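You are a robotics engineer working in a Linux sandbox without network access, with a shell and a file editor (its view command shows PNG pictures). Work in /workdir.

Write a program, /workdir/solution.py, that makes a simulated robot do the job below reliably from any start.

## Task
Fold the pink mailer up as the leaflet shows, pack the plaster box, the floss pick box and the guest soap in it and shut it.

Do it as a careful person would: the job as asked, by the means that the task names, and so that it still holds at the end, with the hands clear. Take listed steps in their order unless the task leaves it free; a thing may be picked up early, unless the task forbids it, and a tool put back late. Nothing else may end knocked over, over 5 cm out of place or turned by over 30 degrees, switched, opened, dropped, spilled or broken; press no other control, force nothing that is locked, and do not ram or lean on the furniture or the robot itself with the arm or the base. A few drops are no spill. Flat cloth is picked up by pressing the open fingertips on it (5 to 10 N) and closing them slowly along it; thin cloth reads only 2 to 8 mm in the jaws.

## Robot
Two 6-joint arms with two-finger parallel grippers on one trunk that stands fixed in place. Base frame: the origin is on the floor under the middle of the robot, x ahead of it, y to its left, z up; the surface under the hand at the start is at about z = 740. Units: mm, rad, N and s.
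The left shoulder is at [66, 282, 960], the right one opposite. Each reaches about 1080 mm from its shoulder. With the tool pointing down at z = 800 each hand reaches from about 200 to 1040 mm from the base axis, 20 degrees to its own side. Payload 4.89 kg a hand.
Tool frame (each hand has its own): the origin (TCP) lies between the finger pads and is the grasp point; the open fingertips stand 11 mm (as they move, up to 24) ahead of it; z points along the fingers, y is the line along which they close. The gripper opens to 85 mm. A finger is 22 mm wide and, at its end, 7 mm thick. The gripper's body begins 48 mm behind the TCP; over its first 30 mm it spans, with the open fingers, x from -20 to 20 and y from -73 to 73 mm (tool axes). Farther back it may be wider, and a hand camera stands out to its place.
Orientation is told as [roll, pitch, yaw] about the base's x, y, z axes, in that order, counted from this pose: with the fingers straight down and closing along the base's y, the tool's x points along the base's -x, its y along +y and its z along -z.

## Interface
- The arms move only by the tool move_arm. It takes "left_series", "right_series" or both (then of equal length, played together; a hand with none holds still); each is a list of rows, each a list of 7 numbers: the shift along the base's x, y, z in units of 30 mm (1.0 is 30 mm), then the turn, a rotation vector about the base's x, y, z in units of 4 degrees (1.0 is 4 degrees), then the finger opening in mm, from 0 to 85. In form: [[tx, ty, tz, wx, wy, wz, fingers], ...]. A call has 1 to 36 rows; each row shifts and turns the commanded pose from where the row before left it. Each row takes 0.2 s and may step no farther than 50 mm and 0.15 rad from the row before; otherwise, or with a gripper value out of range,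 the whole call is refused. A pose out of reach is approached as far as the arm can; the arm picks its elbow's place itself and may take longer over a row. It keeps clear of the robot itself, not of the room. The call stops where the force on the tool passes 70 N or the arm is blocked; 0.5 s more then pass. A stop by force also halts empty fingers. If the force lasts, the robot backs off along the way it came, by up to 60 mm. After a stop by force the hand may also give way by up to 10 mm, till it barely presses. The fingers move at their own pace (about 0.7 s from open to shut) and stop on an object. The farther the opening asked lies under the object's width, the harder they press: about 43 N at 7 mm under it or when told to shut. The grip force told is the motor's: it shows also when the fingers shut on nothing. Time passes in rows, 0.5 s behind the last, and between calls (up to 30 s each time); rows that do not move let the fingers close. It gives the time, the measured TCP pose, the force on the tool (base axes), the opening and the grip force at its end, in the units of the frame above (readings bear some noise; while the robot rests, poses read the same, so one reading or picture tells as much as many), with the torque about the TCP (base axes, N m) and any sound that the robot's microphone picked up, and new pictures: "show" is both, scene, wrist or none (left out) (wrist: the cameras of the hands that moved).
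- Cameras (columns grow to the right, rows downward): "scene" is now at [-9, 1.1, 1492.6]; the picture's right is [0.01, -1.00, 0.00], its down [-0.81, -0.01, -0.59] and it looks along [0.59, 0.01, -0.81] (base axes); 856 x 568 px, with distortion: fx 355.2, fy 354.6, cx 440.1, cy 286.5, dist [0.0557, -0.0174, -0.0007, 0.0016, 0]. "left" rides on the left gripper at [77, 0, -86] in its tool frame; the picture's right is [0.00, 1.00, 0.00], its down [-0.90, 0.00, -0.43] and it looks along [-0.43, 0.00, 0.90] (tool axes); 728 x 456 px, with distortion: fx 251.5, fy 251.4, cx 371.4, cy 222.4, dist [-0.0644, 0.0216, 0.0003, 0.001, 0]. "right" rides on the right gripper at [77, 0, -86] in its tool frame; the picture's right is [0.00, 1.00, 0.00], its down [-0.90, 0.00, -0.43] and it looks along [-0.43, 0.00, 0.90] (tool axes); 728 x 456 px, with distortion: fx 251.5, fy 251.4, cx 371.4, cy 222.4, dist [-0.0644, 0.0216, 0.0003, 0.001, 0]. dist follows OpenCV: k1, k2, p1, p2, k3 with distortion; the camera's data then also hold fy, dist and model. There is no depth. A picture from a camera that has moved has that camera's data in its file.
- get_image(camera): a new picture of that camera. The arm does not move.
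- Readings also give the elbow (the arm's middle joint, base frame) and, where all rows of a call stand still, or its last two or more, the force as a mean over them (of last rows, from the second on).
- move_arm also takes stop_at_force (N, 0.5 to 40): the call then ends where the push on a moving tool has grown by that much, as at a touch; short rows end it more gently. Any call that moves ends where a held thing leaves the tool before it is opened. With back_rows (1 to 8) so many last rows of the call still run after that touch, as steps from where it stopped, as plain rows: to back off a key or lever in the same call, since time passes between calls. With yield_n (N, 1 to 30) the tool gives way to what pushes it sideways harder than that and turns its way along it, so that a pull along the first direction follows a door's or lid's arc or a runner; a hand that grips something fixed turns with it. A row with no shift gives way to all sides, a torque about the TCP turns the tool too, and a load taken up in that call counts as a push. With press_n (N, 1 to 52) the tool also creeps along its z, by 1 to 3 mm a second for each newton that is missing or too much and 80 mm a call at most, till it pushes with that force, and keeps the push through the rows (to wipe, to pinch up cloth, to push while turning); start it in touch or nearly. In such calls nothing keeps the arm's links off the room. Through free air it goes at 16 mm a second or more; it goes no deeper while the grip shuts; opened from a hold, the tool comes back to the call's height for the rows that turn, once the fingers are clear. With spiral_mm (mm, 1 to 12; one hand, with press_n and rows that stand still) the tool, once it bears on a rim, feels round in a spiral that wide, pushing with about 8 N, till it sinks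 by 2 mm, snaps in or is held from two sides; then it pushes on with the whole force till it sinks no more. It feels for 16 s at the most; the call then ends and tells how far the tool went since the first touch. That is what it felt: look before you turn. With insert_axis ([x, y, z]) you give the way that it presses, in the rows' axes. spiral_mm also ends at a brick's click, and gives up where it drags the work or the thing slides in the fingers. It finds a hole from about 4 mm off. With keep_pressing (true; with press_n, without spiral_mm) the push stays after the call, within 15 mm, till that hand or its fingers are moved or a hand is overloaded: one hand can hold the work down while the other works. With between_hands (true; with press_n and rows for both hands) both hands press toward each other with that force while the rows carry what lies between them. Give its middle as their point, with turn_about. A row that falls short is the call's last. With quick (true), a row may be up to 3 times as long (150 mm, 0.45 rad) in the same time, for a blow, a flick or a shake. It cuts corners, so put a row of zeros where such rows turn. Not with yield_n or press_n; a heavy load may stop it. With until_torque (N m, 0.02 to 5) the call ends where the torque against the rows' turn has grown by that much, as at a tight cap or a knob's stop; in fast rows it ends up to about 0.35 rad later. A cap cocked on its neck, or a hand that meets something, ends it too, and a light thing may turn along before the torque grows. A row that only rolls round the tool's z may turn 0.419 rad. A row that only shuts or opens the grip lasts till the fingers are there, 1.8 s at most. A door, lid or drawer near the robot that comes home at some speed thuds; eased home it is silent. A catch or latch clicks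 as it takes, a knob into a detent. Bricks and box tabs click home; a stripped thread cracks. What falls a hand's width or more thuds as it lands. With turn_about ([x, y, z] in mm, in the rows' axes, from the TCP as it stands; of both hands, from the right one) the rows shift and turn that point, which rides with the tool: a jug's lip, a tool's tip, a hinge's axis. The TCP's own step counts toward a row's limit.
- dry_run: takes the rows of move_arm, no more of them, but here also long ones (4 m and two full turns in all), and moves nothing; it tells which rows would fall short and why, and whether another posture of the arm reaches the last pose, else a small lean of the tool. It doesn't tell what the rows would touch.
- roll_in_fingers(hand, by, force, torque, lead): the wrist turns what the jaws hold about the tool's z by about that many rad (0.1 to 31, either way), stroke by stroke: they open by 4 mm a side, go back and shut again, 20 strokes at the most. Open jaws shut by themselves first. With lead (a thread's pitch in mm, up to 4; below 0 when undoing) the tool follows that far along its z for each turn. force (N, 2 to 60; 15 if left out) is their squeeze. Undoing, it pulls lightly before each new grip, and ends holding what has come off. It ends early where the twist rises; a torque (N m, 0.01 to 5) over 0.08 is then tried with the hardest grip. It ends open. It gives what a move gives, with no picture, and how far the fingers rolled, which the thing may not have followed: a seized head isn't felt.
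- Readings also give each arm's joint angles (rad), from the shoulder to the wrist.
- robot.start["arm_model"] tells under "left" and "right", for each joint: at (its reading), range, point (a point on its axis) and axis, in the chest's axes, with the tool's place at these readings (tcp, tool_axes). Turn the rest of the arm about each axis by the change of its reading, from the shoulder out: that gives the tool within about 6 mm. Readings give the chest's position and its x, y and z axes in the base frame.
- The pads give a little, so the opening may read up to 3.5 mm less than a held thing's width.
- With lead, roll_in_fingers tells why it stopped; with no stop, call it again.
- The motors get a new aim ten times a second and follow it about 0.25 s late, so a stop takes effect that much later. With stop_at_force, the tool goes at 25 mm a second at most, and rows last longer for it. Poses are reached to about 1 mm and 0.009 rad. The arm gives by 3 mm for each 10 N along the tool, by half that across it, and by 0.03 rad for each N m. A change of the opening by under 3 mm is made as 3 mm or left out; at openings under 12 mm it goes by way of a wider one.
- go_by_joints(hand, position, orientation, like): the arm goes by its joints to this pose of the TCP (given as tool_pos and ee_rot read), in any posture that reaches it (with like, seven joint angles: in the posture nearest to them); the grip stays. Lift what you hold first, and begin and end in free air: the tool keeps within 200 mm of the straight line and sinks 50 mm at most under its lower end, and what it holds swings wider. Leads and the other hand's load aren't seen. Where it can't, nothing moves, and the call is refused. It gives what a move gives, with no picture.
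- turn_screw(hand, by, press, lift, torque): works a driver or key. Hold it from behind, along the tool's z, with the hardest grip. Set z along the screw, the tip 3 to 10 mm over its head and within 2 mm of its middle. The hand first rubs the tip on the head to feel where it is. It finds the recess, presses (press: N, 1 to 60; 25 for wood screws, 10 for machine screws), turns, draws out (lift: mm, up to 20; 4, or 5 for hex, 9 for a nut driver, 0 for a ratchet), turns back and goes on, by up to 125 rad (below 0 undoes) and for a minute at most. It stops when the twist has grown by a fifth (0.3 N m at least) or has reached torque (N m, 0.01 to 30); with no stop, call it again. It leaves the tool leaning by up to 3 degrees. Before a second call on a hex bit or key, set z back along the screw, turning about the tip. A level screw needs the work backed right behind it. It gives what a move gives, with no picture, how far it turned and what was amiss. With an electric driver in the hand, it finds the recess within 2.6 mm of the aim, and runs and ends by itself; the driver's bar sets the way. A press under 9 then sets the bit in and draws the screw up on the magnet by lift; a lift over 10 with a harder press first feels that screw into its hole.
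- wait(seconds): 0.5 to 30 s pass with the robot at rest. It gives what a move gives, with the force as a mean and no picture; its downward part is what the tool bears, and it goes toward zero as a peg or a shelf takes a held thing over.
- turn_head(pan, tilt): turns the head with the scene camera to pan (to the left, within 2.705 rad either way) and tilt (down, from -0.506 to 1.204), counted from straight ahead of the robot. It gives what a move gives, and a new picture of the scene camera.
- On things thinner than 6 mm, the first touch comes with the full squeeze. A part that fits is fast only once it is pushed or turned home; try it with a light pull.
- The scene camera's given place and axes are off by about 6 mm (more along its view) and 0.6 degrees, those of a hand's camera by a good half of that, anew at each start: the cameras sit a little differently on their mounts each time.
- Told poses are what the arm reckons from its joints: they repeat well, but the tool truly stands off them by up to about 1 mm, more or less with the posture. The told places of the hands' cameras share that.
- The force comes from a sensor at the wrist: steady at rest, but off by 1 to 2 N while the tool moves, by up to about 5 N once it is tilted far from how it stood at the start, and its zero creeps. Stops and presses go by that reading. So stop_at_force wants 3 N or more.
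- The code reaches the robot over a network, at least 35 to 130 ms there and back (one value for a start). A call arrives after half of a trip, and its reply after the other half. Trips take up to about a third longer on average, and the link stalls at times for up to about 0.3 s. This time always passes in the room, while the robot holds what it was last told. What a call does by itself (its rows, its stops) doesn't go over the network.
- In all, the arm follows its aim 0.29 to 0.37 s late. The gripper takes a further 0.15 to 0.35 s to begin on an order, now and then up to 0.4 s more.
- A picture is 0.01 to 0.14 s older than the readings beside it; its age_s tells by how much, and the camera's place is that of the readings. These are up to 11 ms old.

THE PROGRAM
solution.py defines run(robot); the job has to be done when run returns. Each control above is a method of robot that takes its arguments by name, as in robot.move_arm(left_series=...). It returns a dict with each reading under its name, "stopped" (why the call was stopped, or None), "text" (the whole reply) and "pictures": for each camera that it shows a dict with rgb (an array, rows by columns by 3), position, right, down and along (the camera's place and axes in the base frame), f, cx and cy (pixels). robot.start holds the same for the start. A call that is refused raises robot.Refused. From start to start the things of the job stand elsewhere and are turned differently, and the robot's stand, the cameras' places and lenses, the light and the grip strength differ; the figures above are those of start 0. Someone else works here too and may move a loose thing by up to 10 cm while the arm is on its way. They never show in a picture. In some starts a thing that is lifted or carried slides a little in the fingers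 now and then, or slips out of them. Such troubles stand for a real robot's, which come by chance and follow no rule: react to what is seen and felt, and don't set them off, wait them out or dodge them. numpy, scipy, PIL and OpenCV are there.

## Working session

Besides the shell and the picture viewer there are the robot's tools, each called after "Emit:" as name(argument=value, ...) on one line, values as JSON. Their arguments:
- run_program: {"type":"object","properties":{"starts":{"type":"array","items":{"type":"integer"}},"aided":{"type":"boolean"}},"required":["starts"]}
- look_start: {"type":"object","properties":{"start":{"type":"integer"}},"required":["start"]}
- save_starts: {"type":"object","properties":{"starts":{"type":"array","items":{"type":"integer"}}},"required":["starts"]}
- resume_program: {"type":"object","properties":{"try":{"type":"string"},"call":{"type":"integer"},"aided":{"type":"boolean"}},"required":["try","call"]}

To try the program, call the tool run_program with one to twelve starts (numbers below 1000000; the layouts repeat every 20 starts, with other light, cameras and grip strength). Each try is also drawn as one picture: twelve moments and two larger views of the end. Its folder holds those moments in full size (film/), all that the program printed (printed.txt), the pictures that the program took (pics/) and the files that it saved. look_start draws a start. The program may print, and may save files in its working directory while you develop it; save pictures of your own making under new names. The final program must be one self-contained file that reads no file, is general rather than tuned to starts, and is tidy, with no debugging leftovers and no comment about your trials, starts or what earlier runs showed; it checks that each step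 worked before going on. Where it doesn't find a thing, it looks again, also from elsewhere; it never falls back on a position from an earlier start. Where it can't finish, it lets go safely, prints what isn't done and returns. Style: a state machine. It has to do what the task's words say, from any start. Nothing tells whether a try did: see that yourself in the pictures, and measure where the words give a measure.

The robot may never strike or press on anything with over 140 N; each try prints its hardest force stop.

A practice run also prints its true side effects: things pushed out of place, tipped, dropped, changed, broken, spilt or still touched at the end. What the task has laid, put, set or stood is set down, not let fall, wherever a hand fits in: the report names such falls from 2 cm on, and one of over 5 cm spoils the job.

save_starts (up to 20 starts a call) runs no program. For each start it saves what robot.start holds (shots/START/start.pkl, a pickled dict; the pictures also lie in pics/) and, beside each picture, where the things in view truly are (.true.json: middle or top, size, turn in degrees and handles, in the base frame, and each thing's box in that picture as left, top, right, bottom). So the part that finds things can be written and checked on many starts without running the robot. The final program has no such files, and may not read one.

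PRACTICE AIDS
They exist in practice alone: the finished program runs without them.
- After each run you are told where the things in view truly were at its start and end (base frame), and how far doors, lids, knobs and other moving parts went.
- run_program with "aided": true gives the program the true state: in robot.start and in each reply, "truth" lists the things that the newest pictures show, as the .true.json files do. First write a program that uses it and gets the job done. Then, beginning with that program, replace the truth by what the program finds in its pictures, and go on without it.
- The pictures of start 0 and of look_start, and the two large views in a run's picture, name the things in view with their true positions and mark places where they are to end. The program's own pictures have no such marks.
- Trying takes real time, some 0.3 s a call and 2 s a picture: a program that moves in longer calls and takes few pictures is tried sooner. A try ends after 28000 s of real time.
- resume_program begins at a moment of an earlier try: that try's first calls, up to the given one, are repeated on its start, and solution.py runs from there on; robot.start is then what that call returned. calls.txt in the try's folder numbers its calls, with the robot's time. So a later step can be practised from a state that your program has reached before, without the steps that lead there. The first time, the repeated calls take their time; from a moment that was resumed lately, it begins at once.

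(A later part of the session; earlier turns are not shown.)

Emit:
run_program(starts=[240,260,280,300,320,340], aided=true)

```text
start 240: the program ran to its end; ended at 150 s after 81 calls; force stops 1, the hardest at 70 N; side effects: mailer is still touched; mailer right inner is still touched; picture: runs/015_start240/film.png
truly, at the start (base frame, mm): pink mailer middle [506.0, 311.0, 741.0], turned -90.0 degrees; plaster box middle [592.0, -132.0, 752.0], turned 140.0 degrees; pink mailer inside top [510.0, 311.0, 743.0], turned -90.0 degrees; floss pick box middle [542.0, -198.0, 752.0], turned 143.0 degrees; guest soap middle [492.0, -264.0, 753.0], turned 146.0 degrees; order tray middle [542.0, -198.0, 746.0], turned 143.0 degrees; pink mailer back wall middle [606.0, 311.0, 741.0], turned to -0.0 degrees (shut 90.0, open 0.0); pink mailer lid middle [704.0, 312.0, 741.0], turned to 0.0 degrees (shut 90.0, open 0.0); pink mailer left back ear middle [604.0, 434.0, 741.0], turned to 0.0 degrees (shut 90.0, open 0.0); pink mailer left lid wing middle [703.0, 428.0, 741.0], turned to 0.0 degrees (shut 90.0, open 0.0); pink mailer right back ear middle [605.0, 188.0, 741.0], turned to 0.0 degrees (shut 90.0, open 0.0); pink mailer right lid wing middle [705.0, 196.0, 741.0], turned to 0.0 degrees (shut 90.0, open 0.0); pink mailer tuck flap middle [799.0, 312.0, 741.0], turned to -0.0 degrees (shut 90.0, open 0.0); pink mailer right inner wall middle [507.0, 91.0, 741.0], turned to 0.0 degrees (shut 90.0, open 0.0); pink mailer left outer wall middle [505.0, 448.0, 741.0], turned to 0.0 degrees (shut 90.0, open 0.0); pink mailer left wall top middle [505.0, 490.0, 741.0], turned to 0.0 degrees (shut 90.0, open 0.0)
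truly, at the end (base frame, mm): pink mailer middle [511.0, 312.0, 741.0], turned -90.0 degrees; plaster box middle [592.0, -132.0, 752.0], turned 140.0 degrees; pink mailer inside top [515.0, 312.0, 743.0], turned -90.0 degrees; pink mailer right inner wall middle [512.0, 235.0, 790.0], turned to 112.5 degrees (shut 90.0, open 0.0); pink mailer right outer wall middle [512.0, 214.0, 780.0], turned to 89.5 degrees (shut 90.0, open 0.0); pink mailer right front ear middle [472.0, 217.0, 783.0], turned to 89.4 degrees (shut 90.0, open 0.0); pink mailer right wall top middle [512.0, 216.0, 821.0], turned to 41.5 degrees (shut 90.0, open 0.0); pink mailer right back ear middle [552.0, 217.0, 783.0], turned to 89.4 degrees (shut 90.0, open 0.0); pink mailer left outer wall middle [510.0, 449.0, 742.0], turned to 0.3 degrees (shut 90.0, open 0.0); pink mailer left front ear middle [442.0, 435.0, 778.0], turned to -2.1 degrees (shut 90.0, open 0.0); pink mailer front wall middle [443.0, 312.0, 779.0], turned to 80.3 degrees (shut 90.0, open 0.0); pink mailer left back ear middle [581.0, 435.0, 778.0], turned to -5.2 degrees (shut 90.0, open 0.0); pink mailer back wall middle [579.0, 313.0, 780.0], turned to 80.2 degrees (shut 90.0, open 0.0); pink mailer left wall top middle [510.0, 491.0, 742.0], turned to -0.0 degrees (shut 90.0, open 0.0); pink mailer right lid wing middle [596.0, 197.0, 876.0], turned to 0.0 degrees (shut 90.0, open 0.0); pink mailer left lid wing middle [594.0, 429.0, 876.0], turned to 0.0 degrees (shut 90.0, open 0.0)
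truly, parts that move: pink mailer back wall turns from 90 (shut) to 0 (open) degrees: -0 at the start, -0 to 144.6 on the way, 80.2 at the end; pink mailer lid turns from 90 (shut) to 0 (open) degrees: 0 at the start, 0 to 9.8 on the way, 1 at the end; pink mailer left back ear turns from 90 (shut) to 0 (open) degrees: 0 at the start, -18.8 to 0.1 on the way, -5.2 at the end; pink mailer left lid wing turns from 90 (shut) to 0 (open) degrees: 0 at the start, 0 to 0 on the way, 0 at the end; pink mailer right back ear turns from 90 (shut) to 0 (open) degrees: 0 at the start, -18.8 to 150.7 on the way, 89.4 at the end; pink mailer right lid wing turns from 90 (shut) to 0 (open) degrees: 0 at the start, 0 to 0 on the way, 0 at the end; pink mailer tuck flap turns from 90 (shut) to 0 (open) degrees: -0 at the start, -0 to 60.1 on the way, 27.6 at the end; pink mailer right inner wall turns from 90 (shut) to 0 (open) degrees: 0 at the start, 0 to 117.8 on the way, 112.5 at the end

start 260: the program ran to its end; ended at 146 s after 76 calls; force stops 1, the hardest at 70 N; side effects: mailer is still touched; mailer right inner is still touched; picture: runs/015_start260/film.png
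truly, at the start (base frame, mm): pink mailer middle [506.0, 311.0, 741.0], turned -90.0 degrees; plaster box middle [592.0, -132.0, 752.0], turned 140.0 degrees; pink mailer inside top [510.0, 311.0, 743.0], turned -90.0 degrees; floss pick box middle [542.0, -198.0, 752.0], turned 143.0 degrees; guest soap middle [492.0, -264.0, 753.0], turned 146.0 degrees; order tray middle [542.0, -198.0, 746.0], turned 143.0 degrees; pink mailer left lid wing middle [703.0, 428.0, 741.0], turned to 0.0 degrees (shut 90.0, open 0.0); pink mailer left back ear middle [604.0, 434.0, 741.0], turned to 0.0 degrees (shut 90.0, open 0.0); pink mailer lid middle [704.0, 312.0, 741.0], turned to 0.0 degrees (shut 90.0, open 0.0); pink mailer back wall middle [606.0, 311.0, 741.0], turned to -0.0 degrees (shut 90.0, open 0.0); pink mailer right inner wall middle [507.0, 91.0, 741.0], turned to 0.0 degrees (shut 90.0, open 0.0); pink mailer tuck flap middle [799.0, 312.0, 741.0], turned to -0.0 degrees (shut 90.0, open 0.0); pink mailer left outer wall middle [505.0, 448.0, 741.0], turned to 0.0 degrees (shut 90.0, open 0.0); pink mailer left wall top middle [505.0, 490.0, 741.0], turned to 0.0 degrees (shut 90.0, open 0.0); pink mailer right lid wing middle [705.0, 196.0, 741.0], turned to 0.0 degrees (shut 90.0, open 0.0); pink mailer right back ear middle [605.0, 188.0, 741.0], turned to 0.0 degrees (shut 90.0, open 0.0)
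truly, at the end (base frame, mm): pink mailer middle [511.0, 312.0, 741.0], turned -90.0 degrees; pink mailer inside top [515.0, 312.0, 743.0], turned -90.0 degrees; pink mailer right outer wall middle [511.0, 214.0, 780.0], turned to 89.5 degrees (shut 90.0, open 0.0); pink mailer right inner wall middle [511.0, 234.0, 789.0], turned to 114.1 degrees (shut 90.0, open 0.0); pink mailer right front ear middle [472.0, 217.0, 783.0], turned to 89.5 degrees (shut 90.0, open 0.0); pink mailer right back ear middle [551.0, 217.0, 783.0], turned to 89.5 degrees (shut 90.0, open 0.0); pink mailer right wall top middle [511.0, 216.0, 821.0], turned to 41.7 degrees (shut 90.0, open 0.0); pink mailer left outer wall middle [511.0, 449.0, 742.0], turned to 0.0 degrees (shut 90.0, open 0.0); pink mailer front wall middle [444.0, 312.0, 779.0], turned to 81.1 degrees (shut 90.0, open 0.0); pink mailer back wall middle [579.0, 312.0, 780.0], turned to 81.1 degrees (shut 90.0, open 0.0); pink mailer left front ear middle [440.0, 434.0, 778.0], turned to -6.9 degrees (shut 90.0, open 0.0); pink mailer left back ear middle [582.0, 435.0, 778.0], turned to -8.4 degrees (shut 90.0, open 0.0); pink mailer left wall top middle [510.0, 491.0, 742.0], turned to -0.0 degrees (shut 90.0, open 0.0); pink mailer right lid wing middle [593.0, 196.0, 877.0], turned to 0.0 degrees (shut 90.0, open 0.0); pink mailer left lid wing middle [592.0, 428.0, 877.0], turned to 0.0 degrees (shut 90.0, open 0.0); pink mailer lid middle [593.0, 312.0, 877.0], turned to 0.9 degrees (shut 90.0, open 0.0)
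truly, parts that move: pink mailer left lid wing turns from 90 (shut) to 0 (open) degrees: 0 at the start, 0 to 0 on the way, 0 at the end; pink mailer left back ear turns from 90 (shut) to 0 (open) degrees: 0 at the start, -24.7 to 0 on the way, -8.4 at the end; pink mailer lid turns from 90 (shut) to 0 (open) degrees: 0 at the start, 0 to 9.9 on the way, 0.9 at the end; pink mailer back wall turns from 90 (shut) to 0 (open) degrees: -0 at the start, -0 to 146.9 on the way, 81.1 at the end; pink mailer right inner wall turns from 90 (shut) to 0 (open) degrees: 0 at the start, 0 to 119.5 on the way, 114.1 at the end; pink mailer tuck flap turns from 90 (shut) to 0 (open) degrees: -0 at the start, -0 to 59.7 on the way, 27.4 at the end; pink mailer left outer wall turns from 90 (shut) to 0 (open) degrees: 0 at the start, 0 to 0 on the way, 0 at the end; pink mailer left wall top turns from 90 (shut) to 0 (open) degrees: 0 at the start, 0 to 0 on the way, -0 at the end

start 280: the program ran to its end; ended at 252 s after 137 calls; force stops 1, the hardest at 70 N; side effects: mailer right side is still touched; mailer right roll is still touched; mailer right inner is still touched; picture: runs/015_start280/film.png
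truly, at the start (base frame, mm): pink mailer middle [506.0, 311.0, 741.0], turned -90.0 degrees; plaster box middle [592.0, -132.0, 752.0], turned 140.0 degrees; pink mailer inside top [510.0, 311.0, 743.0], turned -90.0 degrees; floss pick box middle [542.0, -198.0, 752.0], turned 143.0 degrees; guest soap middle [492.0, -264.0, 753.0], turned 146.0 degrees; order tray middle [542.0, -198.0, 746.0], turned 143.0 degrees; pink mailer back wall middle [606.0, 311.0, 741.0], turned to -0.0 degrees (shut 90.0, open 0.0); pink mailer right back ear middle [605.0, 188.0, 741.0], turned to 0.0 degrees (shut 90.0, open 0.0); pink mailer right outer wall middle [507.0, 174.0, 741.0], turned to -0.0 degrees (shut 90.0, open 0.0); pink mailer right wall top middle [507.0, 132.0, 741.0], turned to 0.0 degrees (shut 90.0, open 0.0); pink mailer front wall middle [406.0, 310.0, 741.0], turned to 0.0 degrees (shut 90.0, open 0.0); pink mailer lid middle [704.0, 312.0, 741.0], turned to 0.0 degrees (shut 90.0, open 0.0); pink mailer right front ear middle [408.0, 187.0, 741.0], turned to -0.0 degrees (shut 90.0, open 0.0); pink mailer right lid wing middle [705.0, 196.0, 741.0], turned to 0.0 degrees (shut 90.0, open 0.0); pink mailer right inner wall middle [507.0, 91.0, 741.0], turned to 0.0 degrees (shut 90.0, open 0.0); grey tub middle [568.0, -475.0, 760.0], turned -90.0 degrees
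truly, at the end (base frame, mm): pink mailer middle [512.0, 314.0, 742.0], turned -90.0 degrees; pink mailer inside top [516.0, 314.0, 743.0], turned -90.0 degrees; pink mailer right inner wall middle [512.0, 222.0, 780.0], turned to 86.5 degrees (shut 90.0, open 0.0); pink mailer right outer wall middle [512.0, 215.0, 780.0], turned to 89.7 degrees (shut 90.0, open 0.0); pink mailer right back ear middle [547.0, 219.0, 779.0], turned to 89.6 degrees (shut 90.0, open 0.0); pink mailer left back ear middle [547.0, 412.0, 779.0], turned to 82.4 degrees (shut 90.0, open 0.0); pink mailer left front ear middle [477.0, 412.0, 779.0], turned to 83.1 degrees (shut 90.0, open 0.0); pink mailer right front ear middle [478.0, 219.0, 779.0], turned to 89.5 degrees (shut 90.0, open 0.0); pink mailer right wall top middle [512.0, 219.0, 818.0], turned to 93.9 degrees (shut 90.0, open 0.0); pink mailer left outer wall middle [512.0, 451.0, 742.0], turned to 0.0 degrees (shut 90.0, open 0.0); pink mailer left wall top middle [512.0, 493.0, 742.0], turned to -0.0 degrees (shut 90.0, open 0.0); pink mailer back wall middle [575.0, 314.0, 780.0], turned to 88.8 degrees (shut 90.0, open 0.0); pink mailer front wall middle [450.0, 314.0, 780.0], turned to 88.5 degrees (shut 90.0, open 0.0); pink mailer left lid wing middle [578.0, 430.0, 878.0], turned to 0.0 degrees (shut 90.0, open 0.0); pink mailer left inner wall middle [512.0, 532.0, 753.0], turned to 17.8 degrees (shut 90.0, open 0.0); pink mailer lid middle [578.0, 314.0, 878.0], turned to -1.0 degrees (shut 90.0, open 0.0)
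truly, parts that move: pink mailer back wall turns from 90 (shut) to 0 (open) degrees: -0 at the start, -0 to 148.8 on the way, 88.8 at the end; pink mailer right back ear turns from 90 (shut) to 0 (open) degrees: 0 at the start, -29.3 to 151.6 on the way, 89.6 at the end; pink mailer right outer wall turns from 90 (shut) to 0 (open) degrees: -0 at the start, -0.1 to 90.4 on the way, 89.7 at the end; pink mailer right wall top turns from 90 (shut) to 0 (open) degrees: 0 at the start, 0 to 94.9 on the way, 93.9 at the end; pink mailer front wall turns from 90 (shut) to 0 (open) degrees: 0 at the start, 0 to 148.3 on the way, 88.5 at the end; pink mailer lid turns from 90 (shut) to 0 (open) degrees: 0 at the start, -1.4 to 10.2 on the way, -1 at the end; pink mailer right front ear turns from 90 (shut) to 0 (open) degrees: -0 at the start, -27.8 to 153.1 on the way, 89.5 at the end; pink mailer right lid wing turns from 90 (shut) to 0 (open) degrees: 0 at the start, 0 to 0 on the way, 0 at the end

start 300: the program ran to its end; ended at 315 s after 174 calls; force stops 1, the hardest at 70 N; side effects: mailer right side is still touched; mailer right roll is still touched; mailer right inner is still touched; mailer left inner is still touched; mailer left side is still touched; picture: runs/015_start300/film.png
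truly, at the start (base frame, mm): pink mailer middle [506.0, 311.0, 741.0], turned -90.0 degrees; plaster box middle [592.0, -132.0, 752.0], turned 140.0 degrees; pink mailer inside top [510.0, 311.0, 743.0], turned -90.0 degrees; floss pick box middle [542.0, -198.0, 752.0], turned 143.0 degrees; guest soap middle [492.0, -264.0, 753.0], turned 146.0 degrees; pink mailer left lid wing middle [703.0, 428.0, 741.0], turned to 0.0 degrees (shut 90.0, open 0.0); pink mailer left back ear middle [604.0, 434.0, 741.0], turned to 0.0 degrees (shut 90.0, open 0.0); order tray middle [542.0, -198.0, 746.0], turned 143.0 degrees; pink mailer lid middle [704.0, 312.0, 741.0], turned to 0.0 degrees (shut 90.0, open 0.0); pink mailer back wall middle [606.0, 311.0, 741.0], turned to -0.0 degrees (shut 90.0, open 0.0); pink mailer left outer wall middle [505.0, 448.0, 741.0], turned to 0.0 degrees (shut 90.0, open 0.0); pink mailer left wall top middle [505.0, 490.0, 741.0], turned to 0.0 degrees (shut 90.0, open 0.0); pink mailer left inner wall middle [505.0, 531.0, 741.0], turned to 0.0 degrees (shut 90.0, open 0.0); pink mailer tuck flap middle [799.0, 312.0, 741.0], turned to -0.0 degrees (shut 90.0, open 0.0); pink mailer right inner wall middle [507.0, 91.0, 741.0], turned to 0.0 degrees (shut 90.0, open 0.0); pink mailer left front ear middle [407.0, 433.0, 741.0], turned to -0.0 degrees (shut 90.0, open 0.0)
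truly, at the end (base frame, mm): pink mailer middle [510.0, 319.0, 742.0], turned -90.0 degrees; pink mailer inside top [514.0, 319.0, 743.0], turned -90.0 degrees; pink mailer left inner wall middle [510.0, 410.0, 790.0], turned to 110.1 degrees (shut 90.0, open 0.0); pink mailer right inner wall middle [509.0, 226.0, 780.0], turned to 85.6 degrees (shut 90.0, open 0.0); pink mailer right outer wall middle [509.0, 220.0, 780.0], turned to 89.1 degrees (shut 90.0, open 0.0); pink mailer left outer wall middle [510.0, 426.0, 779.0], turned to 77.0 degrees (shut 90.0, open 0.0); pink mailer left wall top middle [510.0, 432.0, 819.0], turned to 50.8 degrees (shut 90.0, open 0.0); pink mailer right wall top middle [509.0, 223.0, 818.0], turned to 95.4 degrees (shut 90.0, open 0.0); pink mailer right back ear middle [608.0, 196.0, 742.0], turned to 0.2 degrees (shut 90.0, open 0.0); pink mailer right front ear middle [410.0, 197.0, 742.0], turned to 0.1 degrees (shut 90.0, open 0.0); pink mailer left front ear middle [412.0, 442.0, 742.0], turned to 0.0 degrees (shut 90.0, open 0.0); pink mailer left back ear middle [609.0, 441.0, 742.0], turned to 0.0 degrees (shut 90.0, open 0.0); pink mailer back wall middle [610.0, 318.0, 742.0], turned to 0.0 degrees (shut 90.0, open 0.0); pink mailer front wall middle [410.0, 319.0, 742.0], turned to 1.0 degrees (shut 90.0, open 0.0); pink mailer right lid wing middle [707.0, 202.0, 742.0], turned to 0.2 degrees (shut 90.0, open 0.0); pink mailer left lid wing middle [708.0, 434.0, 742.0], turned to 0.0 degrees (shut 90.0, open 0.0)
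truly, parts that move: pink mailer left lid wing turns from 90 (shut) to 0 (open) degrees: 0 at the start, 0 to 0 on the way, 0 at the end; pink mailer left back ear turns from 90 (shut) to 0 (open) degrees: 0 at the start, 0 to 0 on the way, 0 at the end; pink mailer lid turns from 90 (shut) to 0 (open) degrees: 0 at the start, 0 to 0.1 on the way, 0 at the end; pink mailer back wall turns from 90 (shut) to 0 (open) degrees: -0 at the start, -0 to -0 on the way, 0 at the end; pink mailer left outer wall turns from 90 (shut) to 0 (open) degrees: 0 at the start, -0.1 to 90.5 on the way, 77 at the end; pink mailer left wall top turns from 90 (shut) to 0 (open) degrees: 0 at the start, 0 to 71.6 on the way, 50.8 at the end; pink mailer left inner wall turns from 90 (shut) to 0 (open) degrees: 0 at the start, 0 to 154.4 on the way, 110.1 at the end; pink mailer tuck flap turns from 90 (shut) to 0 (open) degrees: -0 at the start, -0 to -0 on the way, -0 at the end

start 320: the program ran to its end; ended at 150 s after 79 calls; force stops 0; side effects: mailer is still touched; mailer right inner is still touched; picture: runs/015_start320/film.png
truly, at the start (base frame, mm): pink mailer middle [506.0, 311.0, 741.0], turned -90.0 degrees; plaster box middle [592.0, -132.0, 752.0], turned 140.0 degrees; pink mailer inside top [510.0, 311.0, 743.0], turned -90.0 degrees; floss pick box middle [542.0, -198.0, 752.0], turned 143.0 degrees; guest soap middle [492.0, -264.0, 753.0], turned 146.0 degrees; pink mailer back wall middle [606.0, 311.0, 741.0], turned to -0.0 degrees (shut 90.0, open 0.0); pink mailer right back ear middle [605.0, 188.0, 741.0], turned to 0.0 degrees (shut 90.0, open 0.0); pink mailer lid middle [704.0, 312.0, 741.0], turned to 0.0 degrees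 (shut 90.0, open 0.0); pink mailer right lid wing middle [705.0, 196.0, 741.0], turned to 0.0 degrees (shut 90.0, open 0.0); pink mailer right outer wall middle [507.0, 174.0, 741.0], turned to -0.0 degrees (shut 90.0, open 0.0); pink mailer right wall top middle [507.0, 132.0, 741.0], turned to 0.0 degrees (shut 90.0, open 0.0); pink mailer left back ear middle [604.0, 434.0, 741.0], turned to 0.0 degrees (shut 90.0, open 0.0); pink mailer right inner wall middle [507.0, 91.0, 741.0], turned to 0.0 degrees (shut 90.0, open 0.0); pink mailer left lid wing middle [703.0, 428.0, 741.0], turned to 0.0 degrees (shut 90.0, open 0.0); pink mailer front wall middle [406.0, 310.0, 741.0], turned to 0.0 degrees (shut 90.0, open 0.0); order tray middle [542.0, -198.0, 746.0], turned 143.0 degrees
truly, at the end (base frame, mm): pink mailer middle [510.0, 312.0, 741.0], turned -90.0 degrees; pink mailer inside top [514.0, 312.0, 743.0], turned -90.0 degrees; pink mailer right outer wall middle [510.0, 213.0, 780.0], turned to 89.2 degrees (shut 90.0, open 0.0); pink mailer right inner wall middle [510.0, 230.0, 786.0], turned to 103.7 degrees (shut 90.0, open 0.0); pink mailer right front ear middle [471.0, 217.0, 782.0], turned to 89.4 degrees (shut 90.0, open 0.0); pink mailer right back ear middle [548.0, 217.0, 782.0], turned to 89.4 degrees (shut 90.0, open 0.0); pink mailer right wall top middle [510.0, 216.0, 820.0], turned to 60.4 degrees (shut 90.0, open 0.0); pink mailer left outer wall middle [509.0, 449.0, 742.0], turned to 0.0 degrees (shut 90.0, open 0.0); pink mailer front wall middle [443.0, 312.0, 779.0], turned to 82.8 degrees (shut 90.0, open 0.0); pink mailer back wall middle [576.0, 312.0, 780.0], turned to 82.8 degrees (shut 90.0, open 0.0); pink mailer left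 front ear middle [439.0, 434.0, 778.0], turned to -8.3 degrees (shut 90.0, open 0.0); pink mailer left back ear middle [580.0, 435.0, 778.0], turned to -9.9 degrees (shut 90.0, open 0.0); pink mailer left wall top middle [509.0, 491.0, 742.0], turned to 0.0 degrees (shut 90.0, open 0.0); pink mailer right lid wing middle [588.0, 196.0, 877.0], turned to 0.0 degrees (shut 90.0, open 0.0); pink mailer left lid wing middle [587.0, 428.0, 877.0], turned to 0.0 degrees (shut 90.0, open 0.0); pink mailer lid middle [587.0, 312.0, 878.0], turned to 1.0 degrees (shut 90.0, open 0.0)
truly, parts that move: pink mailer back wall turns from 90 (shut) to 0 (open) degrees: -0 at the start, -0 to 147.2 on the way, 82.8 at the end; pink mailer right back ear turns from 90 (shut) to 0 (open) degrees: 0 at the start, -26 to 151.4 on the way, 89.4 at the end; pink mailer lid turns from 90 (shut) to 0 (open) degrees: 0 at the start, 0 to 10.1 on the way, 1 at the end; pink mailer right lid wing turns from 90 (shut) to 0 (open) degrees: 0 at the start, 0 to 0 on the way, 0 at the end; pink mailer right outer wall turns from 90 (shut) to 0 (open) degrees: -0 at the start, -0.1 to 90.6 on the way, 89.2 at the end; pink mailer right wall top turns from 90 (shut) to 0 (open) degrees: 0 at the start, 0 to 69.7 on the way, 60.4 at the end; pink mailer left back ear turns from 90 (shut) to 0 (open) degrees: 0 at the start, -26 to 0 on the way, -9.9 at the end; pink mailer right inner wall turns from 90 (shut) to 0 (open) degrees: 0 at the start, 0 to 122.9 on the way, 103.7 at the end

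start 340: the program ran to its end; ended at 150 s after 78 calls; force stops 0; side effects: mailer is still touched; mailer right inner is still touched; picture: runs/015_start340/film.png
truly, at the start (base frame, mm): pink mailer middle [506.0, 311.0, 741.0], turned -90.0 degrees; plaster box middle [592.0, -132.0, 752.0], turned 140.0 degrees; pink mailer inside top [510.0, 311.0, 743.0], turned -90.0 degrees; floss pick box middle [542.0, -198.0, 752.0], turned 143.0 degrees; guest soap middle [492.0, -264.0, 753.0], turned 146.0 degrees; pink mailer back wall middle [606.0, 311.0, 741.0], turned to -0.0 degrees (shut 90.0, open 0.0); pink mailer left back ear middle [604.0, 434.0, 741.0], turned to 0.0 degrees (shut 90.0, open 0.0); pink mailer left outer wall middle [505.0, 448.0, 741.0], turned to 0.0 degrees (shut 90.0, open 0.0); pink mailer left wall top middle [505.0, 490.0, 741.0], turned to 0.0 degrees (shut 90.0, open 0.0); pink mailer front wall middle [406.0, 310.0, 741.0], turned to 0.0 degrees (shut 90.0, open 0.0); pink mailer lid middle [704.0, 312.0, 741.0], turned to 0.0 degrees (shut 90.0, open 0.0); pink mailer right back ear middle [605.0, 188.0, 741.0], turned to 0.0 degrees (shut 90.0, open 0.0); pink mailer left lid wing middle [703.0, 428.0, 741.0], turned to 0.0 degrees (shut 90.0, open 0.0); pink mailer left front ear middle [407.0, 433.0, 741.0], turned to -0.0 degrees (shut 90.0, open 0.0); pink mailer right outer wall middle [507.0, 174.0, 741.0], turned to -0.0 degrees (shut 90.0, open 0.0); pink mailer left inner wall middle [505.0, 531.0, 741.0], turned to 0.0 degrees (shut 90.0, open 0.0)
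truly, at the end (base frame, mm): pink mailer middle [512.0, 314.0, 741.0], turned -90.0 degrees; pink mailer inside top [516.0, 314.0, 743.0], turned -90.0 degrees; pink mailer right outer wall middle [512.0, 215.0, 780.0], turned to 89.2 degrees (shut 90.0, open 0.0); pink mailer right inner wall middle [512.0, 231.0, 786.0], turned to 103.4 degrees (shut 90.0, open 0.0); pink mailer right front ear middle [473.0, 218.0, 782.0], turned to 89.4 degrees (shut 90.0, open 0.0); pink mailer right back ear middle [550.0, 218.0, 782.0], turned to 89.4 degrees (shut 90.0, open 0.0); pink mailer right wall top middle [512.0, 217.0, 820.0], turned to 60.2 degrees (shut 90.0, open 0.0); pink mailer left outer wall middle [511.0, 451.0, 741.0], turned to 0.0 degrees (shut 90.0, open 0.0); pink mailer front wall middle [445.0, 314.0, 779.0], turned to 82.9 degrees (shut 90.0, open 0.0); pink mailer back wall middle [578.0, 314.0, 780.0], turned to 82.9 degrees (shut 90.0, open 0.0); pink mailer left front ear middle [440.0, 436.0, 778.0], turned to -11.6 degrees (shut 90.0, open 0.0); pink mailer left back ear middle [584.0, 436.0, 778.0], turned to -13.2 degrees (shut 90.0, open 0.0); pink mailer left wall top middle [511.0, 492.0, 742.0], turned to 0.0 degrees (shut 90.0, open 0.0); pink mailer right lid wing middle [589.0, 198.0, 877.0], turned to 0.0 degrees (shut 90.0, open 0.0); pink mailer left lid wing middle [589.0, 430.0, 877.0], turned to 0.0 degrees (shut 90.0, open 0.0); pink mailer lid middle [589.0, 314.0, 878.0], turned to 0.8 degrees (shut 90.0, open 0.0)
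truly, parts that move: pink mailer back wall turns from 90 (shut) to 0 (open) degrees: -0 at the start, -0 to 149.3 on the way, 82.9 at the end; pink mailer left back ear turns from 90 (shut) to 0 (open) degrees: 0 at the start, -31.9 to 0.1 on the way, -13.2 at the end; pink mailer left outer wall turns from 90 (shut) to 0 (open) degrees: 0 at the start, 0 to 0 on the way, 0 at the end; pink mailer left wall top turns from 90 (shut) to 0 (open) degrees: 0 at the start, 0 to 0 on the way, 0 at the end; pink mailer front wall turns from 90 (shut) to 0 (open) degrees: 0 at the start, 0 to 148.5 on the way, 82.9 at the end; pink mailer lid turns from 90 (shut) to 0 (open) degrees: 0 at the start, 0 to 10.2 on the way, 0.8 at the end; pink mailer right back ear turns from 90 (shut) to 0 (open) degrees: 0 at the start, -31.9 to 146 on the way, 89.4 at the end; pink mailer left lid wing turns from 90 (shut) to 0 (open) degrees: 0 at the start, 0 to 0 on the way, 0 at the end
```

```bash
cd /workdir && echo == 280; cut -c1-200 runs/015_start280/log.txt
```

```text
== 280
7 arc l tip[-116.3  -34.8   56.9] e[-0.4  1.1 -0.4] F[ 0.4 -0.3 -0.2] 
13 None l tip[-145.   -34.5    0.1] e[-8.4  0.2 -0.1] F[-22.4   1.7   5. ] 
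14 arc l tip[-116.1  -34.1   57.9] e[-2.5  0.6  0.2] F[-6.5  0.5  3.9] 
  #17 t=33 front lifted M512,312,0 F=21
22 arc l tip[303.  -34.1  57.2] e[-0.4  0.  -0.3] F[ 0.3  0.  -0.8] 
27 arc l tip[302.8 -34.6  57.2] e[0.4 0.5 0.8] F[ 4.9 -1.2  1.5] 
  #33 t=61 lifted M509,311,0 flap=28
  #35 t=66 back 1 M509,311,0 B=120 flap=40 lid=10
37 back 2 l tip[18.7  0.7 36.3] e[ 6.4  0.6 10.7] F[ 8.9  0.5 24.4] 
  #39 t=81 waited M509,311,0 B=149 lbe=-29 lid=1 rbe=-29
  #42 t=88 back rest M509,311,0 B=83 flap=28 rbe=-11
43 front over l tip[-22.3 -70.4  39.1] e[-3.4 -0.4  7.4] F[-17.5   1.8  21.3] 
  #45 t=98 waited M510,311,0 F=148 lfe=-28 rfe=-28
  #49 t=102 front rest M510,311,0 F=85 lbe=-11 lfe=-10 rfe=-10
52 ear r tip[ 39.  -58.8  20.4] e[-0.   0.3  0.3] F[ 0.8 -1.7  0.3] 
  #53 t=112 ear in M510,311,0 B=76 rbe=152
  #55 t=113 ear rest M510,311,0 rbe=80
56 ear r tip[-38.7 -59.3  19.7] e[ 0.3 -0.2 -0.3] F[ 1.9 -1.1 -0.4] 
  #57 t=118 ear in M510,311,0 F=80 rbe=90 rfe=153
  #59 t=120 ear rest M510,311,0 rbe=80 rfe=81
64 arc r tip[   0.6 -227.3   62.5] e[-0.4 -0.6  0.1] F[ 2.7 -2.3  0.9] 
  #65 t=133 side lifted M511,311,0 riw=43 rwt=15
66 side up r tip[  -0.5 -137.4  119.7] e[-0.5  0.   0.3] F[ 0.4 -0.7  1.5] o50.4 
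  #68 t=137 side up M511,311,0 riw=52 row=59
69 roll 136 r tip[ -0.4 -77.1  45.8] e[-0.5  0.9  1.8] F[ 0.2 -0.2  3.9] o44.8 
  #70 t=142 roll 136 M511,312,0 F=78 rbe=90 rfe=90 riw=119 row=90
71 roll 170 r tip[ -0.7 -82.8  33.5] e[-1.  11.8 14.9] F[-0.5 27.6 24.6] o33.1 
  #72 t=144 roll 170 M511,311,0 riw=118 row=90 rwt=33
73 pinch r tip[ -0.3 -85.7  30.1] e[-0.6  9.3 11.9] F[-0.3 21.  20.1] o28.4 
  #74 t=146 pinch M511,311,0 riw=116 row=90 rwt=42
75 loose r tip[ -0.5 -86.1  29.7] e[-0.1  0.  11.6] F[-4.2 -8.2 23.9] o27.2 
  #76 t=148 loose M511,311,0 F=80 riw=115 row=90 rwt=44
77 palm r tip[ -0.2 -87.2  28.2] e[0. 0. 0.] F[ -7.4 -15.4  42.3] o24.5 
  #78 t=150 palm M511,311,0 B=77 riw=115 row=90 rwt=47
79 shut r tip[  0.7 -90.4  21.7] e[0. 0. 0.] F[ -5.1 -22.5  37.6] o18.0 
  #80 t=152 shut M511,312,0 F=81 riw=118 row=90 rwt=52
  #83 t=157 open M511,312,0 B=80 riw=109 row=89 rwt=46
85 palm2 r tip[  1.  -95.2   9.2] e[0. 0. 0.] F[-5.8 -5.6 30.3] o9.5 
  #86 t=162 palm2 M511,312,0 B=82 riw=121 row=90 rwt=58
   !! 88 ['heard: click, click']
  #89 t=171 open2 M511,312,0 B=88 F=88 riw=101 row=90 rwt=79
92 hold r tip[  0.4 -95.6   7.2] e[0. 0. 0.] F[-9.4 -9.7 44.8] o9.2 
  #96 t=181 left M512,315,0 riw=96 rwt=85
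97 ear l tip[38.5 59.8 20.7] e[-0.6  0.7  0.6] F[-0.6  1.   0.8] 
  #98 t=186 ear in M513,316,0 lbe=156 riw=86 rwt=95
  #100 t=188 ear rest M512,316,0 lbe=82
101 ear l tip[-39.3  59.8  20.3] e[-0.4  0.7  0.3] F[0.2 0.5 0.3] 
  #102 t=193 ear in M512,315,0 lbe=97 lfe=158
  #104 t=196 ear rest M513,316,0 lbe=82 lfe=83
112 arc l tip[ -0.4 224.1  64.6] e[-0.5  2.   2.3] F[0.4 5.2 5. ] 
  #113 t=213 side lifted M512,313,0 B=89 liw=46 lwt=11
114 side up l tip[  0.4 238.7  63.9] e[0. 0. 0.] F[ 0.2 -1.6  2. ] o0.0 stopped in row 3 (right hand): the force on the tool passed its limit at 70 N (the readings are from after the stop); th
  #116 t=214 side up M513,315,0 liw=18 lwt=-1
117 roll 136 l tip[ 1.2 78.8 41.7] e[ 1.3  1.  -2.2] F[-0.1 -0.1 -0.1] o43.9 
  #118 t=218 roll 136 M513,314,0 lbe=84 lfe=84 lid=-1
119 roll 170 l tip[ 0.5 96.5 15.5] e[ 0.6  1.1 -2. ] F[-0.1 -0.8  0. ] o14.4 
  #120 t=220 roll 170 M513,314,0 lbe=82 lfe=83 liw=18 low=0 lwt=-1
121 pinch l tip[ 0.4 96.2 15.6] e[ 0.5  0.7 -2. ] F[-0.6 -2.2 -0.4] o3.2 
  #122 t=222 pinch M513,314,0 lbe=88 lfe=88 liw=18 low=0 lwt=-1
123 loose l tip[ 1.5 97.2 15.4] e[ 1.1  1.  -2.1] F[-0.1 -0.2 -0.2] o10.1 
  #124 t=224 loose M513,314,0 lbe=83 lfe=83 liw=18 low=0 lwt=-1
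125 palm l tip[ 1.8 97.2  2.3] e[0. 0. 0.] F[-3.8 -1.2 30. ] o10.1 
  #126 t=226 palm M513,313,0 liw=18 low=0 lwt=-0
127 shut l tip[ 2.3 96.8  2.1] e[0. 0. 0.] F[-6.1 -2.1 44.6] o3.6 
  #128 t=232 shut M513,313,0 lbe=86 lfe=86 liw=18 low=0 lwt=-0
  #131 t=237 open M513,314,0 lbe=82 lfe=83 liw=18 low=0 lwt=-0
133 palm2 l tip[ 0.3 95.5  2.4] e[0. 0. 0.] F[-5.1 -0.9 24.6] o8.5 
  #134 t=243 palm2 M513,313,0 lbe=88 lfe=88 liw=18 low=0 lwt=-0
  #137 t=252 open2 M512,314,0 lbe=82 lfe=83 liw=18 low=-0 lwt=-0
```

```bash
cd /workdir && for s in 240 320; do echo == $s; grep -A40 'roll 136' runs/015_start$s/log.txt | cut -c1-170; done; echo == 300;  head -12 runs/015_start300/log.txt | cut -c1-200; grep -A16 -m1 'roll 136' runs/015_start300/log.txt | cut -c1-170
```

```text
== 240
59 roll 136 r tip[  0.3 -77.1  48.3] e[0.2 0.8 4.4] F[ 0.  -1.4 10.1] o44.0 
  #60 t=119 roll 136 M510,314,0 B=73 rbe=92 rfe=92 riw=118 row=91
   (left tool, row 6 of 6)
   (left tool, row 1 of 1)
63 roll 170 r tip[  0.5 -81.5  38.5] e[ 0.3 13.1 19.5] F[-2.4 31.8 31.7] o36.8 
  #64 t=123 roll 170 M510,314,0 rbe=89 rfe=90 riw=114 row=90 rwt=31
65 pinch r tip[  0.8 -82.2  37. ] e[ 0.6 12.4 18.2] F[-2.1 31.  30.9] o35.6 
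  #66 t=125 pinch M510,314,0 B=74 riw=113 row=90 rwt=34
67 loose r tip[  0.8 -82.   36.5] e[ 0.1  1.  17.5] F[-6.6 -2.9 37.8] o37.2 
  #68 t=126 loose M510,314,0 riw=111 row=90 rwt=36
69 palm r tip[  1.2 -81.9  34.6] e[0. 0. 0.] F[-6.8 -4.1 42.4] o37.2 
  #70 t=128 palm M510,314,0 riw=112 row=90 rwt=36
71 shut r tip[  1.8 -82.1  31. ] e[0. 0. 0.] F[-4.9 -2.8 42.1] o36.8 
  #72 t=130 shut M510,314,0 B=76 F=78 riw=112 row=90 rwt=38
  #75 t=135 open M510,314,0 B=77 riw=110 row=89 rwt=35
76 None r tip[  1.5 -85.9  30.1] e[0. 0. 0.] F[-0.4 -1.1  2.1] o32.0 stopped in row 2 (left hand): the force on the tool passed its limit at 70 N (the readings are from a
77 palm2 r tip[  3.9 -83.1  13.4] e[0. 0. 0.] F[-5.2 -8.  50.4] o36.8 
  #78 t=140 palm2 M511,312,0 B=79 F=79 rbe=91 riw=112 row=90 rwt=44
  #81 t=150 open2 M511,312,0 B=80 rbe=89 riw=112 row=90 rwt=42
== 320
59 roll 136 r tip[  0.1 -77.8  44.6] e[0.  0.2 0.5] F[ 1.1 -0.2  2.5] o44.9 
  #60 t=121 roll 136 M509,312,0 rbe=91 rfe=92 riw=120 row=91 rwt=14
61 roll 170 r tip[ -0.1 -83.4  33.5] e[-0.3 11.2 14.8] F[-0.9 25.6 24.6] o34.3 
  #62 t=123 roll 170 M509,312,0 rbe=90 rfe=90 riw=119 row=90 rwt=31
63 pinch r tip[  0.  -85.2  30.8] e[-0.2  9.6 12.4] F[-0.2 20.4 21.6] o30.8 
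  #64 t=125 pinch M509,312,0 riw=116 row=90 rwt=39
65 loose r tip[  0.  -85.8  29.9] e[ 0.   0.  11.6] F[-2.6 -8.3 25. ] o29.7 
  #66 t=126 loose M509,312,0 riw=114 row=90 rwt=43
67 palm r tip[  0.1 -86.3  29.5] e[0. 0. 0.] F[-2.7 -7.9 24.5] o28.4 
  #68 t=128 palm M509,312,0 B=78 F=79 riw=115 row=90 rwt=44
69 shut r tip[  0.2 -88.7  27. ] e[0. 0. 0.] F[ -7.  -20.3  41.7] o23.5 
  #70 t=131 shut M509,312,0 riw=115 row=90 rwt=49
  #73 t=136 open M509,312,0 B=80 F=81 riw=105 row=89 rwt=41
75 palm2 r tip[  1.4 -95.5   9. ] e[0. 0. 0.] F[-4.5 -6.7 29. ] o9.2 
  #76 t=141 palm2 M509,312,0 B=82 riw=121 row=90 rwt=59
  #79 t=150 open2 M510,312,0 B=83 F=83 riw=104 row=89 rwt=60
== 300
6 None l tip[-146.3  -34.6   -0.1] e[0. 0. 0.] F[-1.8  0.1  0.4] stopped in row 3 (left hand): the force on the tool passed its limit at 70 N (the readings are from after the stop); the
11 arc l tip[-103.2  -34.3   58. ] e[-0.4  0.4 -0.7] F[-0.1 -0.2 -0.8] 
21 arc l tip[-98.4 -35.6  60.2] e[ 0.3 -0.4  0.3] F[-0.5 -0.3 -0.2] 
31 arc l tip[-97.1 -35.1  60.7] e[0.5 0.3 0.3] F[-0.3  0.  -0.4] 
  #34 t=61 front lifted M530,312,0 
44 arc l tip[281.2 -35.   59.3] e[-0.5  0.  -1.4] F[ 0.3 -0.4  0.1] 
54 arc l tip[281.8 -35.   60.6] e[-0.1 -0.3 -0.2] F[-0.1  0.   0. ] 
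64 arc l tip[281.5 -35.1  60.2] e[-0.   0.2 -0.5] F[0.1 0.2 0.3] 
  #70 t=122 lifted M505,315,0 
  #72 t=128 back 1 M505,315,0 rwt=1
74 back 2 l tip[16.2  0.2 31.2] e[ 1.1  0.3 -0.2] F[0.1 0.9 0.8] 
  #76 t=145 waited M506,315,0 
106 roll 136 r tip[ -0.9 -78.   44.6] e[-0.9 -0.2  0.5] F[0.6 0.8 1.8] o44.9 
  #107 t=207 roll 136 M507,316,0 riw=121 row=89
   (left tool, row 6 of 6)
109 roll 170 r tip[ -0.6 -95.5  17.7] e[-0.5  0.   0.2] F[-1.7  1.7  0.9] o13.3 
  #110 t=210 roll 170 M507,316,0 riw=154 row=87 rwt=20
111 pinch r tip[ -0.2 -96.3  17.2] e[-0.2 -0.8 -0.4] F[-1.4 -1.6 -0.1] o6.1 
  #112 t=212 pinch M507,316,0 riw=154 row=90 rwt=26
113 loose r tip[  0.1 -96.8  17.6] e[ 0.3 -0.5  0.1] F[-1.6  0.6  0.9] o6.5 
  #114 t=215 loose M507,316,0 riw=154 row=89 rwt=26
115 palm r tip[  1.  -94.2  11.8] e[0. 0. 0.] F[-4.5 -3.3 36.2] o9.5 
  #116 t=217 palm M507,316,0 riw=151 row=90 rwt=26
117 shut r tip[  1.3 -96.4  11.6] e[0. 0. 0.] F[-5.3 -9.3 46.3] o6.1 
  #118 t=219 shut M507,316,0 riw=152 row=89 rwt=28
  #121 t=224 open M507,316,0 riw=140 row=78 rwt=20
123 palm2 r tip[  0.2 -95.3  11.8] e[0. 0. 0.] F[-6.8 -8.  36.5] o7.1 
  #124 t=230 palm2 M507,316,0 riw=152 row=90 rwt=27
  #127 t=239 open2 M507,316,0 riw=91 row=79 rwt=89
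```

```bash
cd /workdir && sed -n 1,9p runs/015_start300/calls.txt | cut -c1-300; echo; sed -n 108,116p runs/015_start280/calls.txt | cut -c1-300; grep -h "70 N" runs/01[345]*/log.txt | cut -c1-330; for s in 240 260 320 340; do echo == $s; grep -E "arc|lifted|rest|waited" runs/015_start$s/log.txt | cut -c1-120 | head -18; done
```

```text
1 3.4 s move_arm
2 4.7 s move_arm
3 6.7 s move_arm
4 9.4 s move_arm
5 10.8 s move_arm
6 11.8 s move_arm
7 13.2 s move_arm
8 14.5 s move_arm
9 15.8 s move_arm

108 205.5 s move_arm
109 206.8 s move_arm
110 208.1 s move_arm
111 209.3 s move_arm
112 213.0 s move_arm
113 213.1 s get_image
114 214.1 s move_arm
115 214.2 s get_image
116 214.3 s get_image
79 open r tip[  2.  -88.7  55.5] e[0. 0. 0.] F[  0.9 -15.2   7.1] o36.5 stopped in row 6 (left hand): the force on the tool passed its limit at 70 N (the readings are from after the stop); the commanded pose is now the measured one
48 ear r tip[  63.8 -126.5   25.2] e[0. 0. 0.] F[ 1.5 -1.7 -0.2] o59.8 stopped in row 9 (left hand): the force on the tool passed its limit at 70 N (the readings are from after the stop); the commanded pose is now the measured one
33 None r tip[ 56.2 -79.9  25.3] e[0. 0. 0.] F[ 2.2  1.3 -2.1] o22.4 stopped in row 21 (left hand): the force on the tool passed its limit at 70 N (the readings are from after the stop); the commanded pose is now the measured one
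6 edge+ l tip[-146.4  -25.    -0. ] e[0. 0. 0.] F[0.  0.  0.1] stopped in row 3 (left hand): the force on the tool passed its limit at 70 N (the readings are from after the stop); the commanded pose is now the measured one
76 None r tip[  1.5 -85.9  30.1] e[0. 0. 0.] F[-0.4 -1.1  2.1] o32.0 stopped in row 2 (left hand): the force on the tool passed its limit at 70 N (the readings are from after the stop); the
71 None r tip[  1.5 -88.   29. ] e[0. 0. 0.] F[-1.6 -1.8  1. ] o27.2 stopped in row 2 (left hand): the force on the tool passed its limit at 70 N (the readings are from after the stop); the
114 side up l tip[  0.4 238.7  63.9] e[0. 0. 0.] F[ 0.2 -1.6  2. ] o0.0 stopped in row 3 (right hand): the force on the tool passed its limit at 70 N (the readings are from after the stop); th
6 None l tip[-146.3  -34.6   -0.1] e[0. 0. 0.] F[-1.8  0.1  0.4] stopped in row 3 (left hand): the force on the tool passed its limit at 70 N (the readings are from after the stop); the
== 240
8 arc l tip[-117.6  -34.7   58.6] e[-2.4  0.9  1.1] F[-9.3  1.8  4.1] 
  #11 t=20 front lifted M511,312,0 F=20
16 arc l tip[305.7 -34.5  62. ] e[1.7 0.2 4. ] F[8.  0.4 6.2] 
  #22 t=37 lifted M509,312,0 flap=27
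  #28 t=58 waited M509,312,0 B=145 lbe=-19 lid=1 rbe=-19
  #31 t=64 back rest M509,312,0 B=80 rbe=-5
  #34 t=74 waited M509,312,0 F=144 flap=28 lfe=-15 rfe=-15
  #38 t=79 front rest M509,312,0 F=82 lbe=-5 lfe=-2 rfe=-2
  #44 t=90 ear rest M509,312,0 rbe=79
  #48 t=96 ear rest M509,312,0 rbe=79 rfe=80
54 arc r tip[   0.3 -227.4   61.9] e[-0.1 -1.3 -0.3] F[ 1.2 -3.1  2. ] 
  #55 t=110 side lifted M509,312,0 riw=44 rwt=15
== 260
8 arc l tip[-117.6  -34.7   58.9] e[-2.4  1.1  1.9] F[-10.3   3.7   7. ] 
  #11 t=20 front lifted M511,311,0 F=21
16 arc l tip[305.3 -34.1  61. ] e[2.3 0.5 3.9] F[7.7 1.2 6.8] 
  #22 t=37 lifted M508,311,0 flap=27
  #28 t=57 waited M508,312,0 B=147 lbe=-25 lid=1 rbe=-25
  #31 t=64 back rest M508,312,0 B=82 rbe=-8
  #34 t=74 waited M508,312,0 F=146 flap=27 lfe=-21 rfe=-21
  #38 t=78 front rest M509,312,0 F=84 lbe=-8 lfe=-7 rfe=-7
  #44 t=89 ear rest M509,312,0 rbe=76
  #48 t=96 ear rest M509,312,0 F=79 rbe=76 rfe=75
53 arc r tip[   0.7 -227.5   62.9] e[-0.3 -0.6  0.3] F[-1.8 -2.7  0.8] 
  #54 t=108 side lifted M509,312,0 riw=43 rwt=15
== 320
9 arc l tip[-118.1  -35.    59.3] e[-3.7  0.7  2.1] F[-13.7   2.8  10.7] 
  #12 t=22 front lifted M510,312,0 F=21
17 arc l tip[305.7 -33.7  61.3] e[2.3 0.6 4.8] F[8.  1.2 7.6] 
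  #23 t=39 lifted M508,311,0 flap=27
  #29 t=61 waited M508,311,0 B=147 lbe=-26 lid=1 rbe=-26
  #32 t=67 back rest M508,311,0 B=85 flap=27 rbe=-10
  #35 t=78 waited M508,311,0 F=146 lfe=-23 rfe=-23
  #39 t=83 front rest M508,311,0 F=86 lbe=-10 lfe=-8 rfe=-8
  #45 t=94 ear rest M509,312,0 B=76 rbe=80
  #49 t=100 ear rest M509,312,0 rbe=80 rfe=81
54 arc r tip[   0.  -227.1   63. ] e[-0.2  0.3  0.6] F[-0.6 -2.7  0.5] 
  #55 t=113 side lifted M509,312,0 riw=44 rwt=16
== 340
8 arc l tip[-117.1  -35.    57.2] e[-2.3  0.5 -0.1] F[-5.1  1.2  1.5] 
  #11 t=21 front lifted M511,311,0 F=22
16 arc l tip[304.7 -33.8  61.7] e[1.5 0.4 4.1] F[ 7.9 -0.9  6.7] 
  #22 t=39 lifted M509,311,0 flap=27
  #28 t=61 waited M509,312,0 B=149 lbe=-32 lid=1 rbe=-32
  #31 t=68 back rest M509,312,0 B=86 flap=28 rbe=-13 rwt=1
  #34 t=79 waited M510,312,0 F=148 lfe=-28 rfe=-28
  #38 t=84 front rest M510,312,0 B=85 F=87 lbe=-13 lfe=-12 rfe=-12
  #44 t=95 ear rest M510,312,0 B=80 rbe=77
  #48 t=102 ear rest M510,312,0 F=82 rbe=77 rfe=77
53 arc r tip[   0.2 -227.1   62.6] e[-0.3 -0.7  0.3] F[-0.1 -2.8  0.8] 
  #54 t=114 side lifted M511,312,0 riw=44 rwt=15
```

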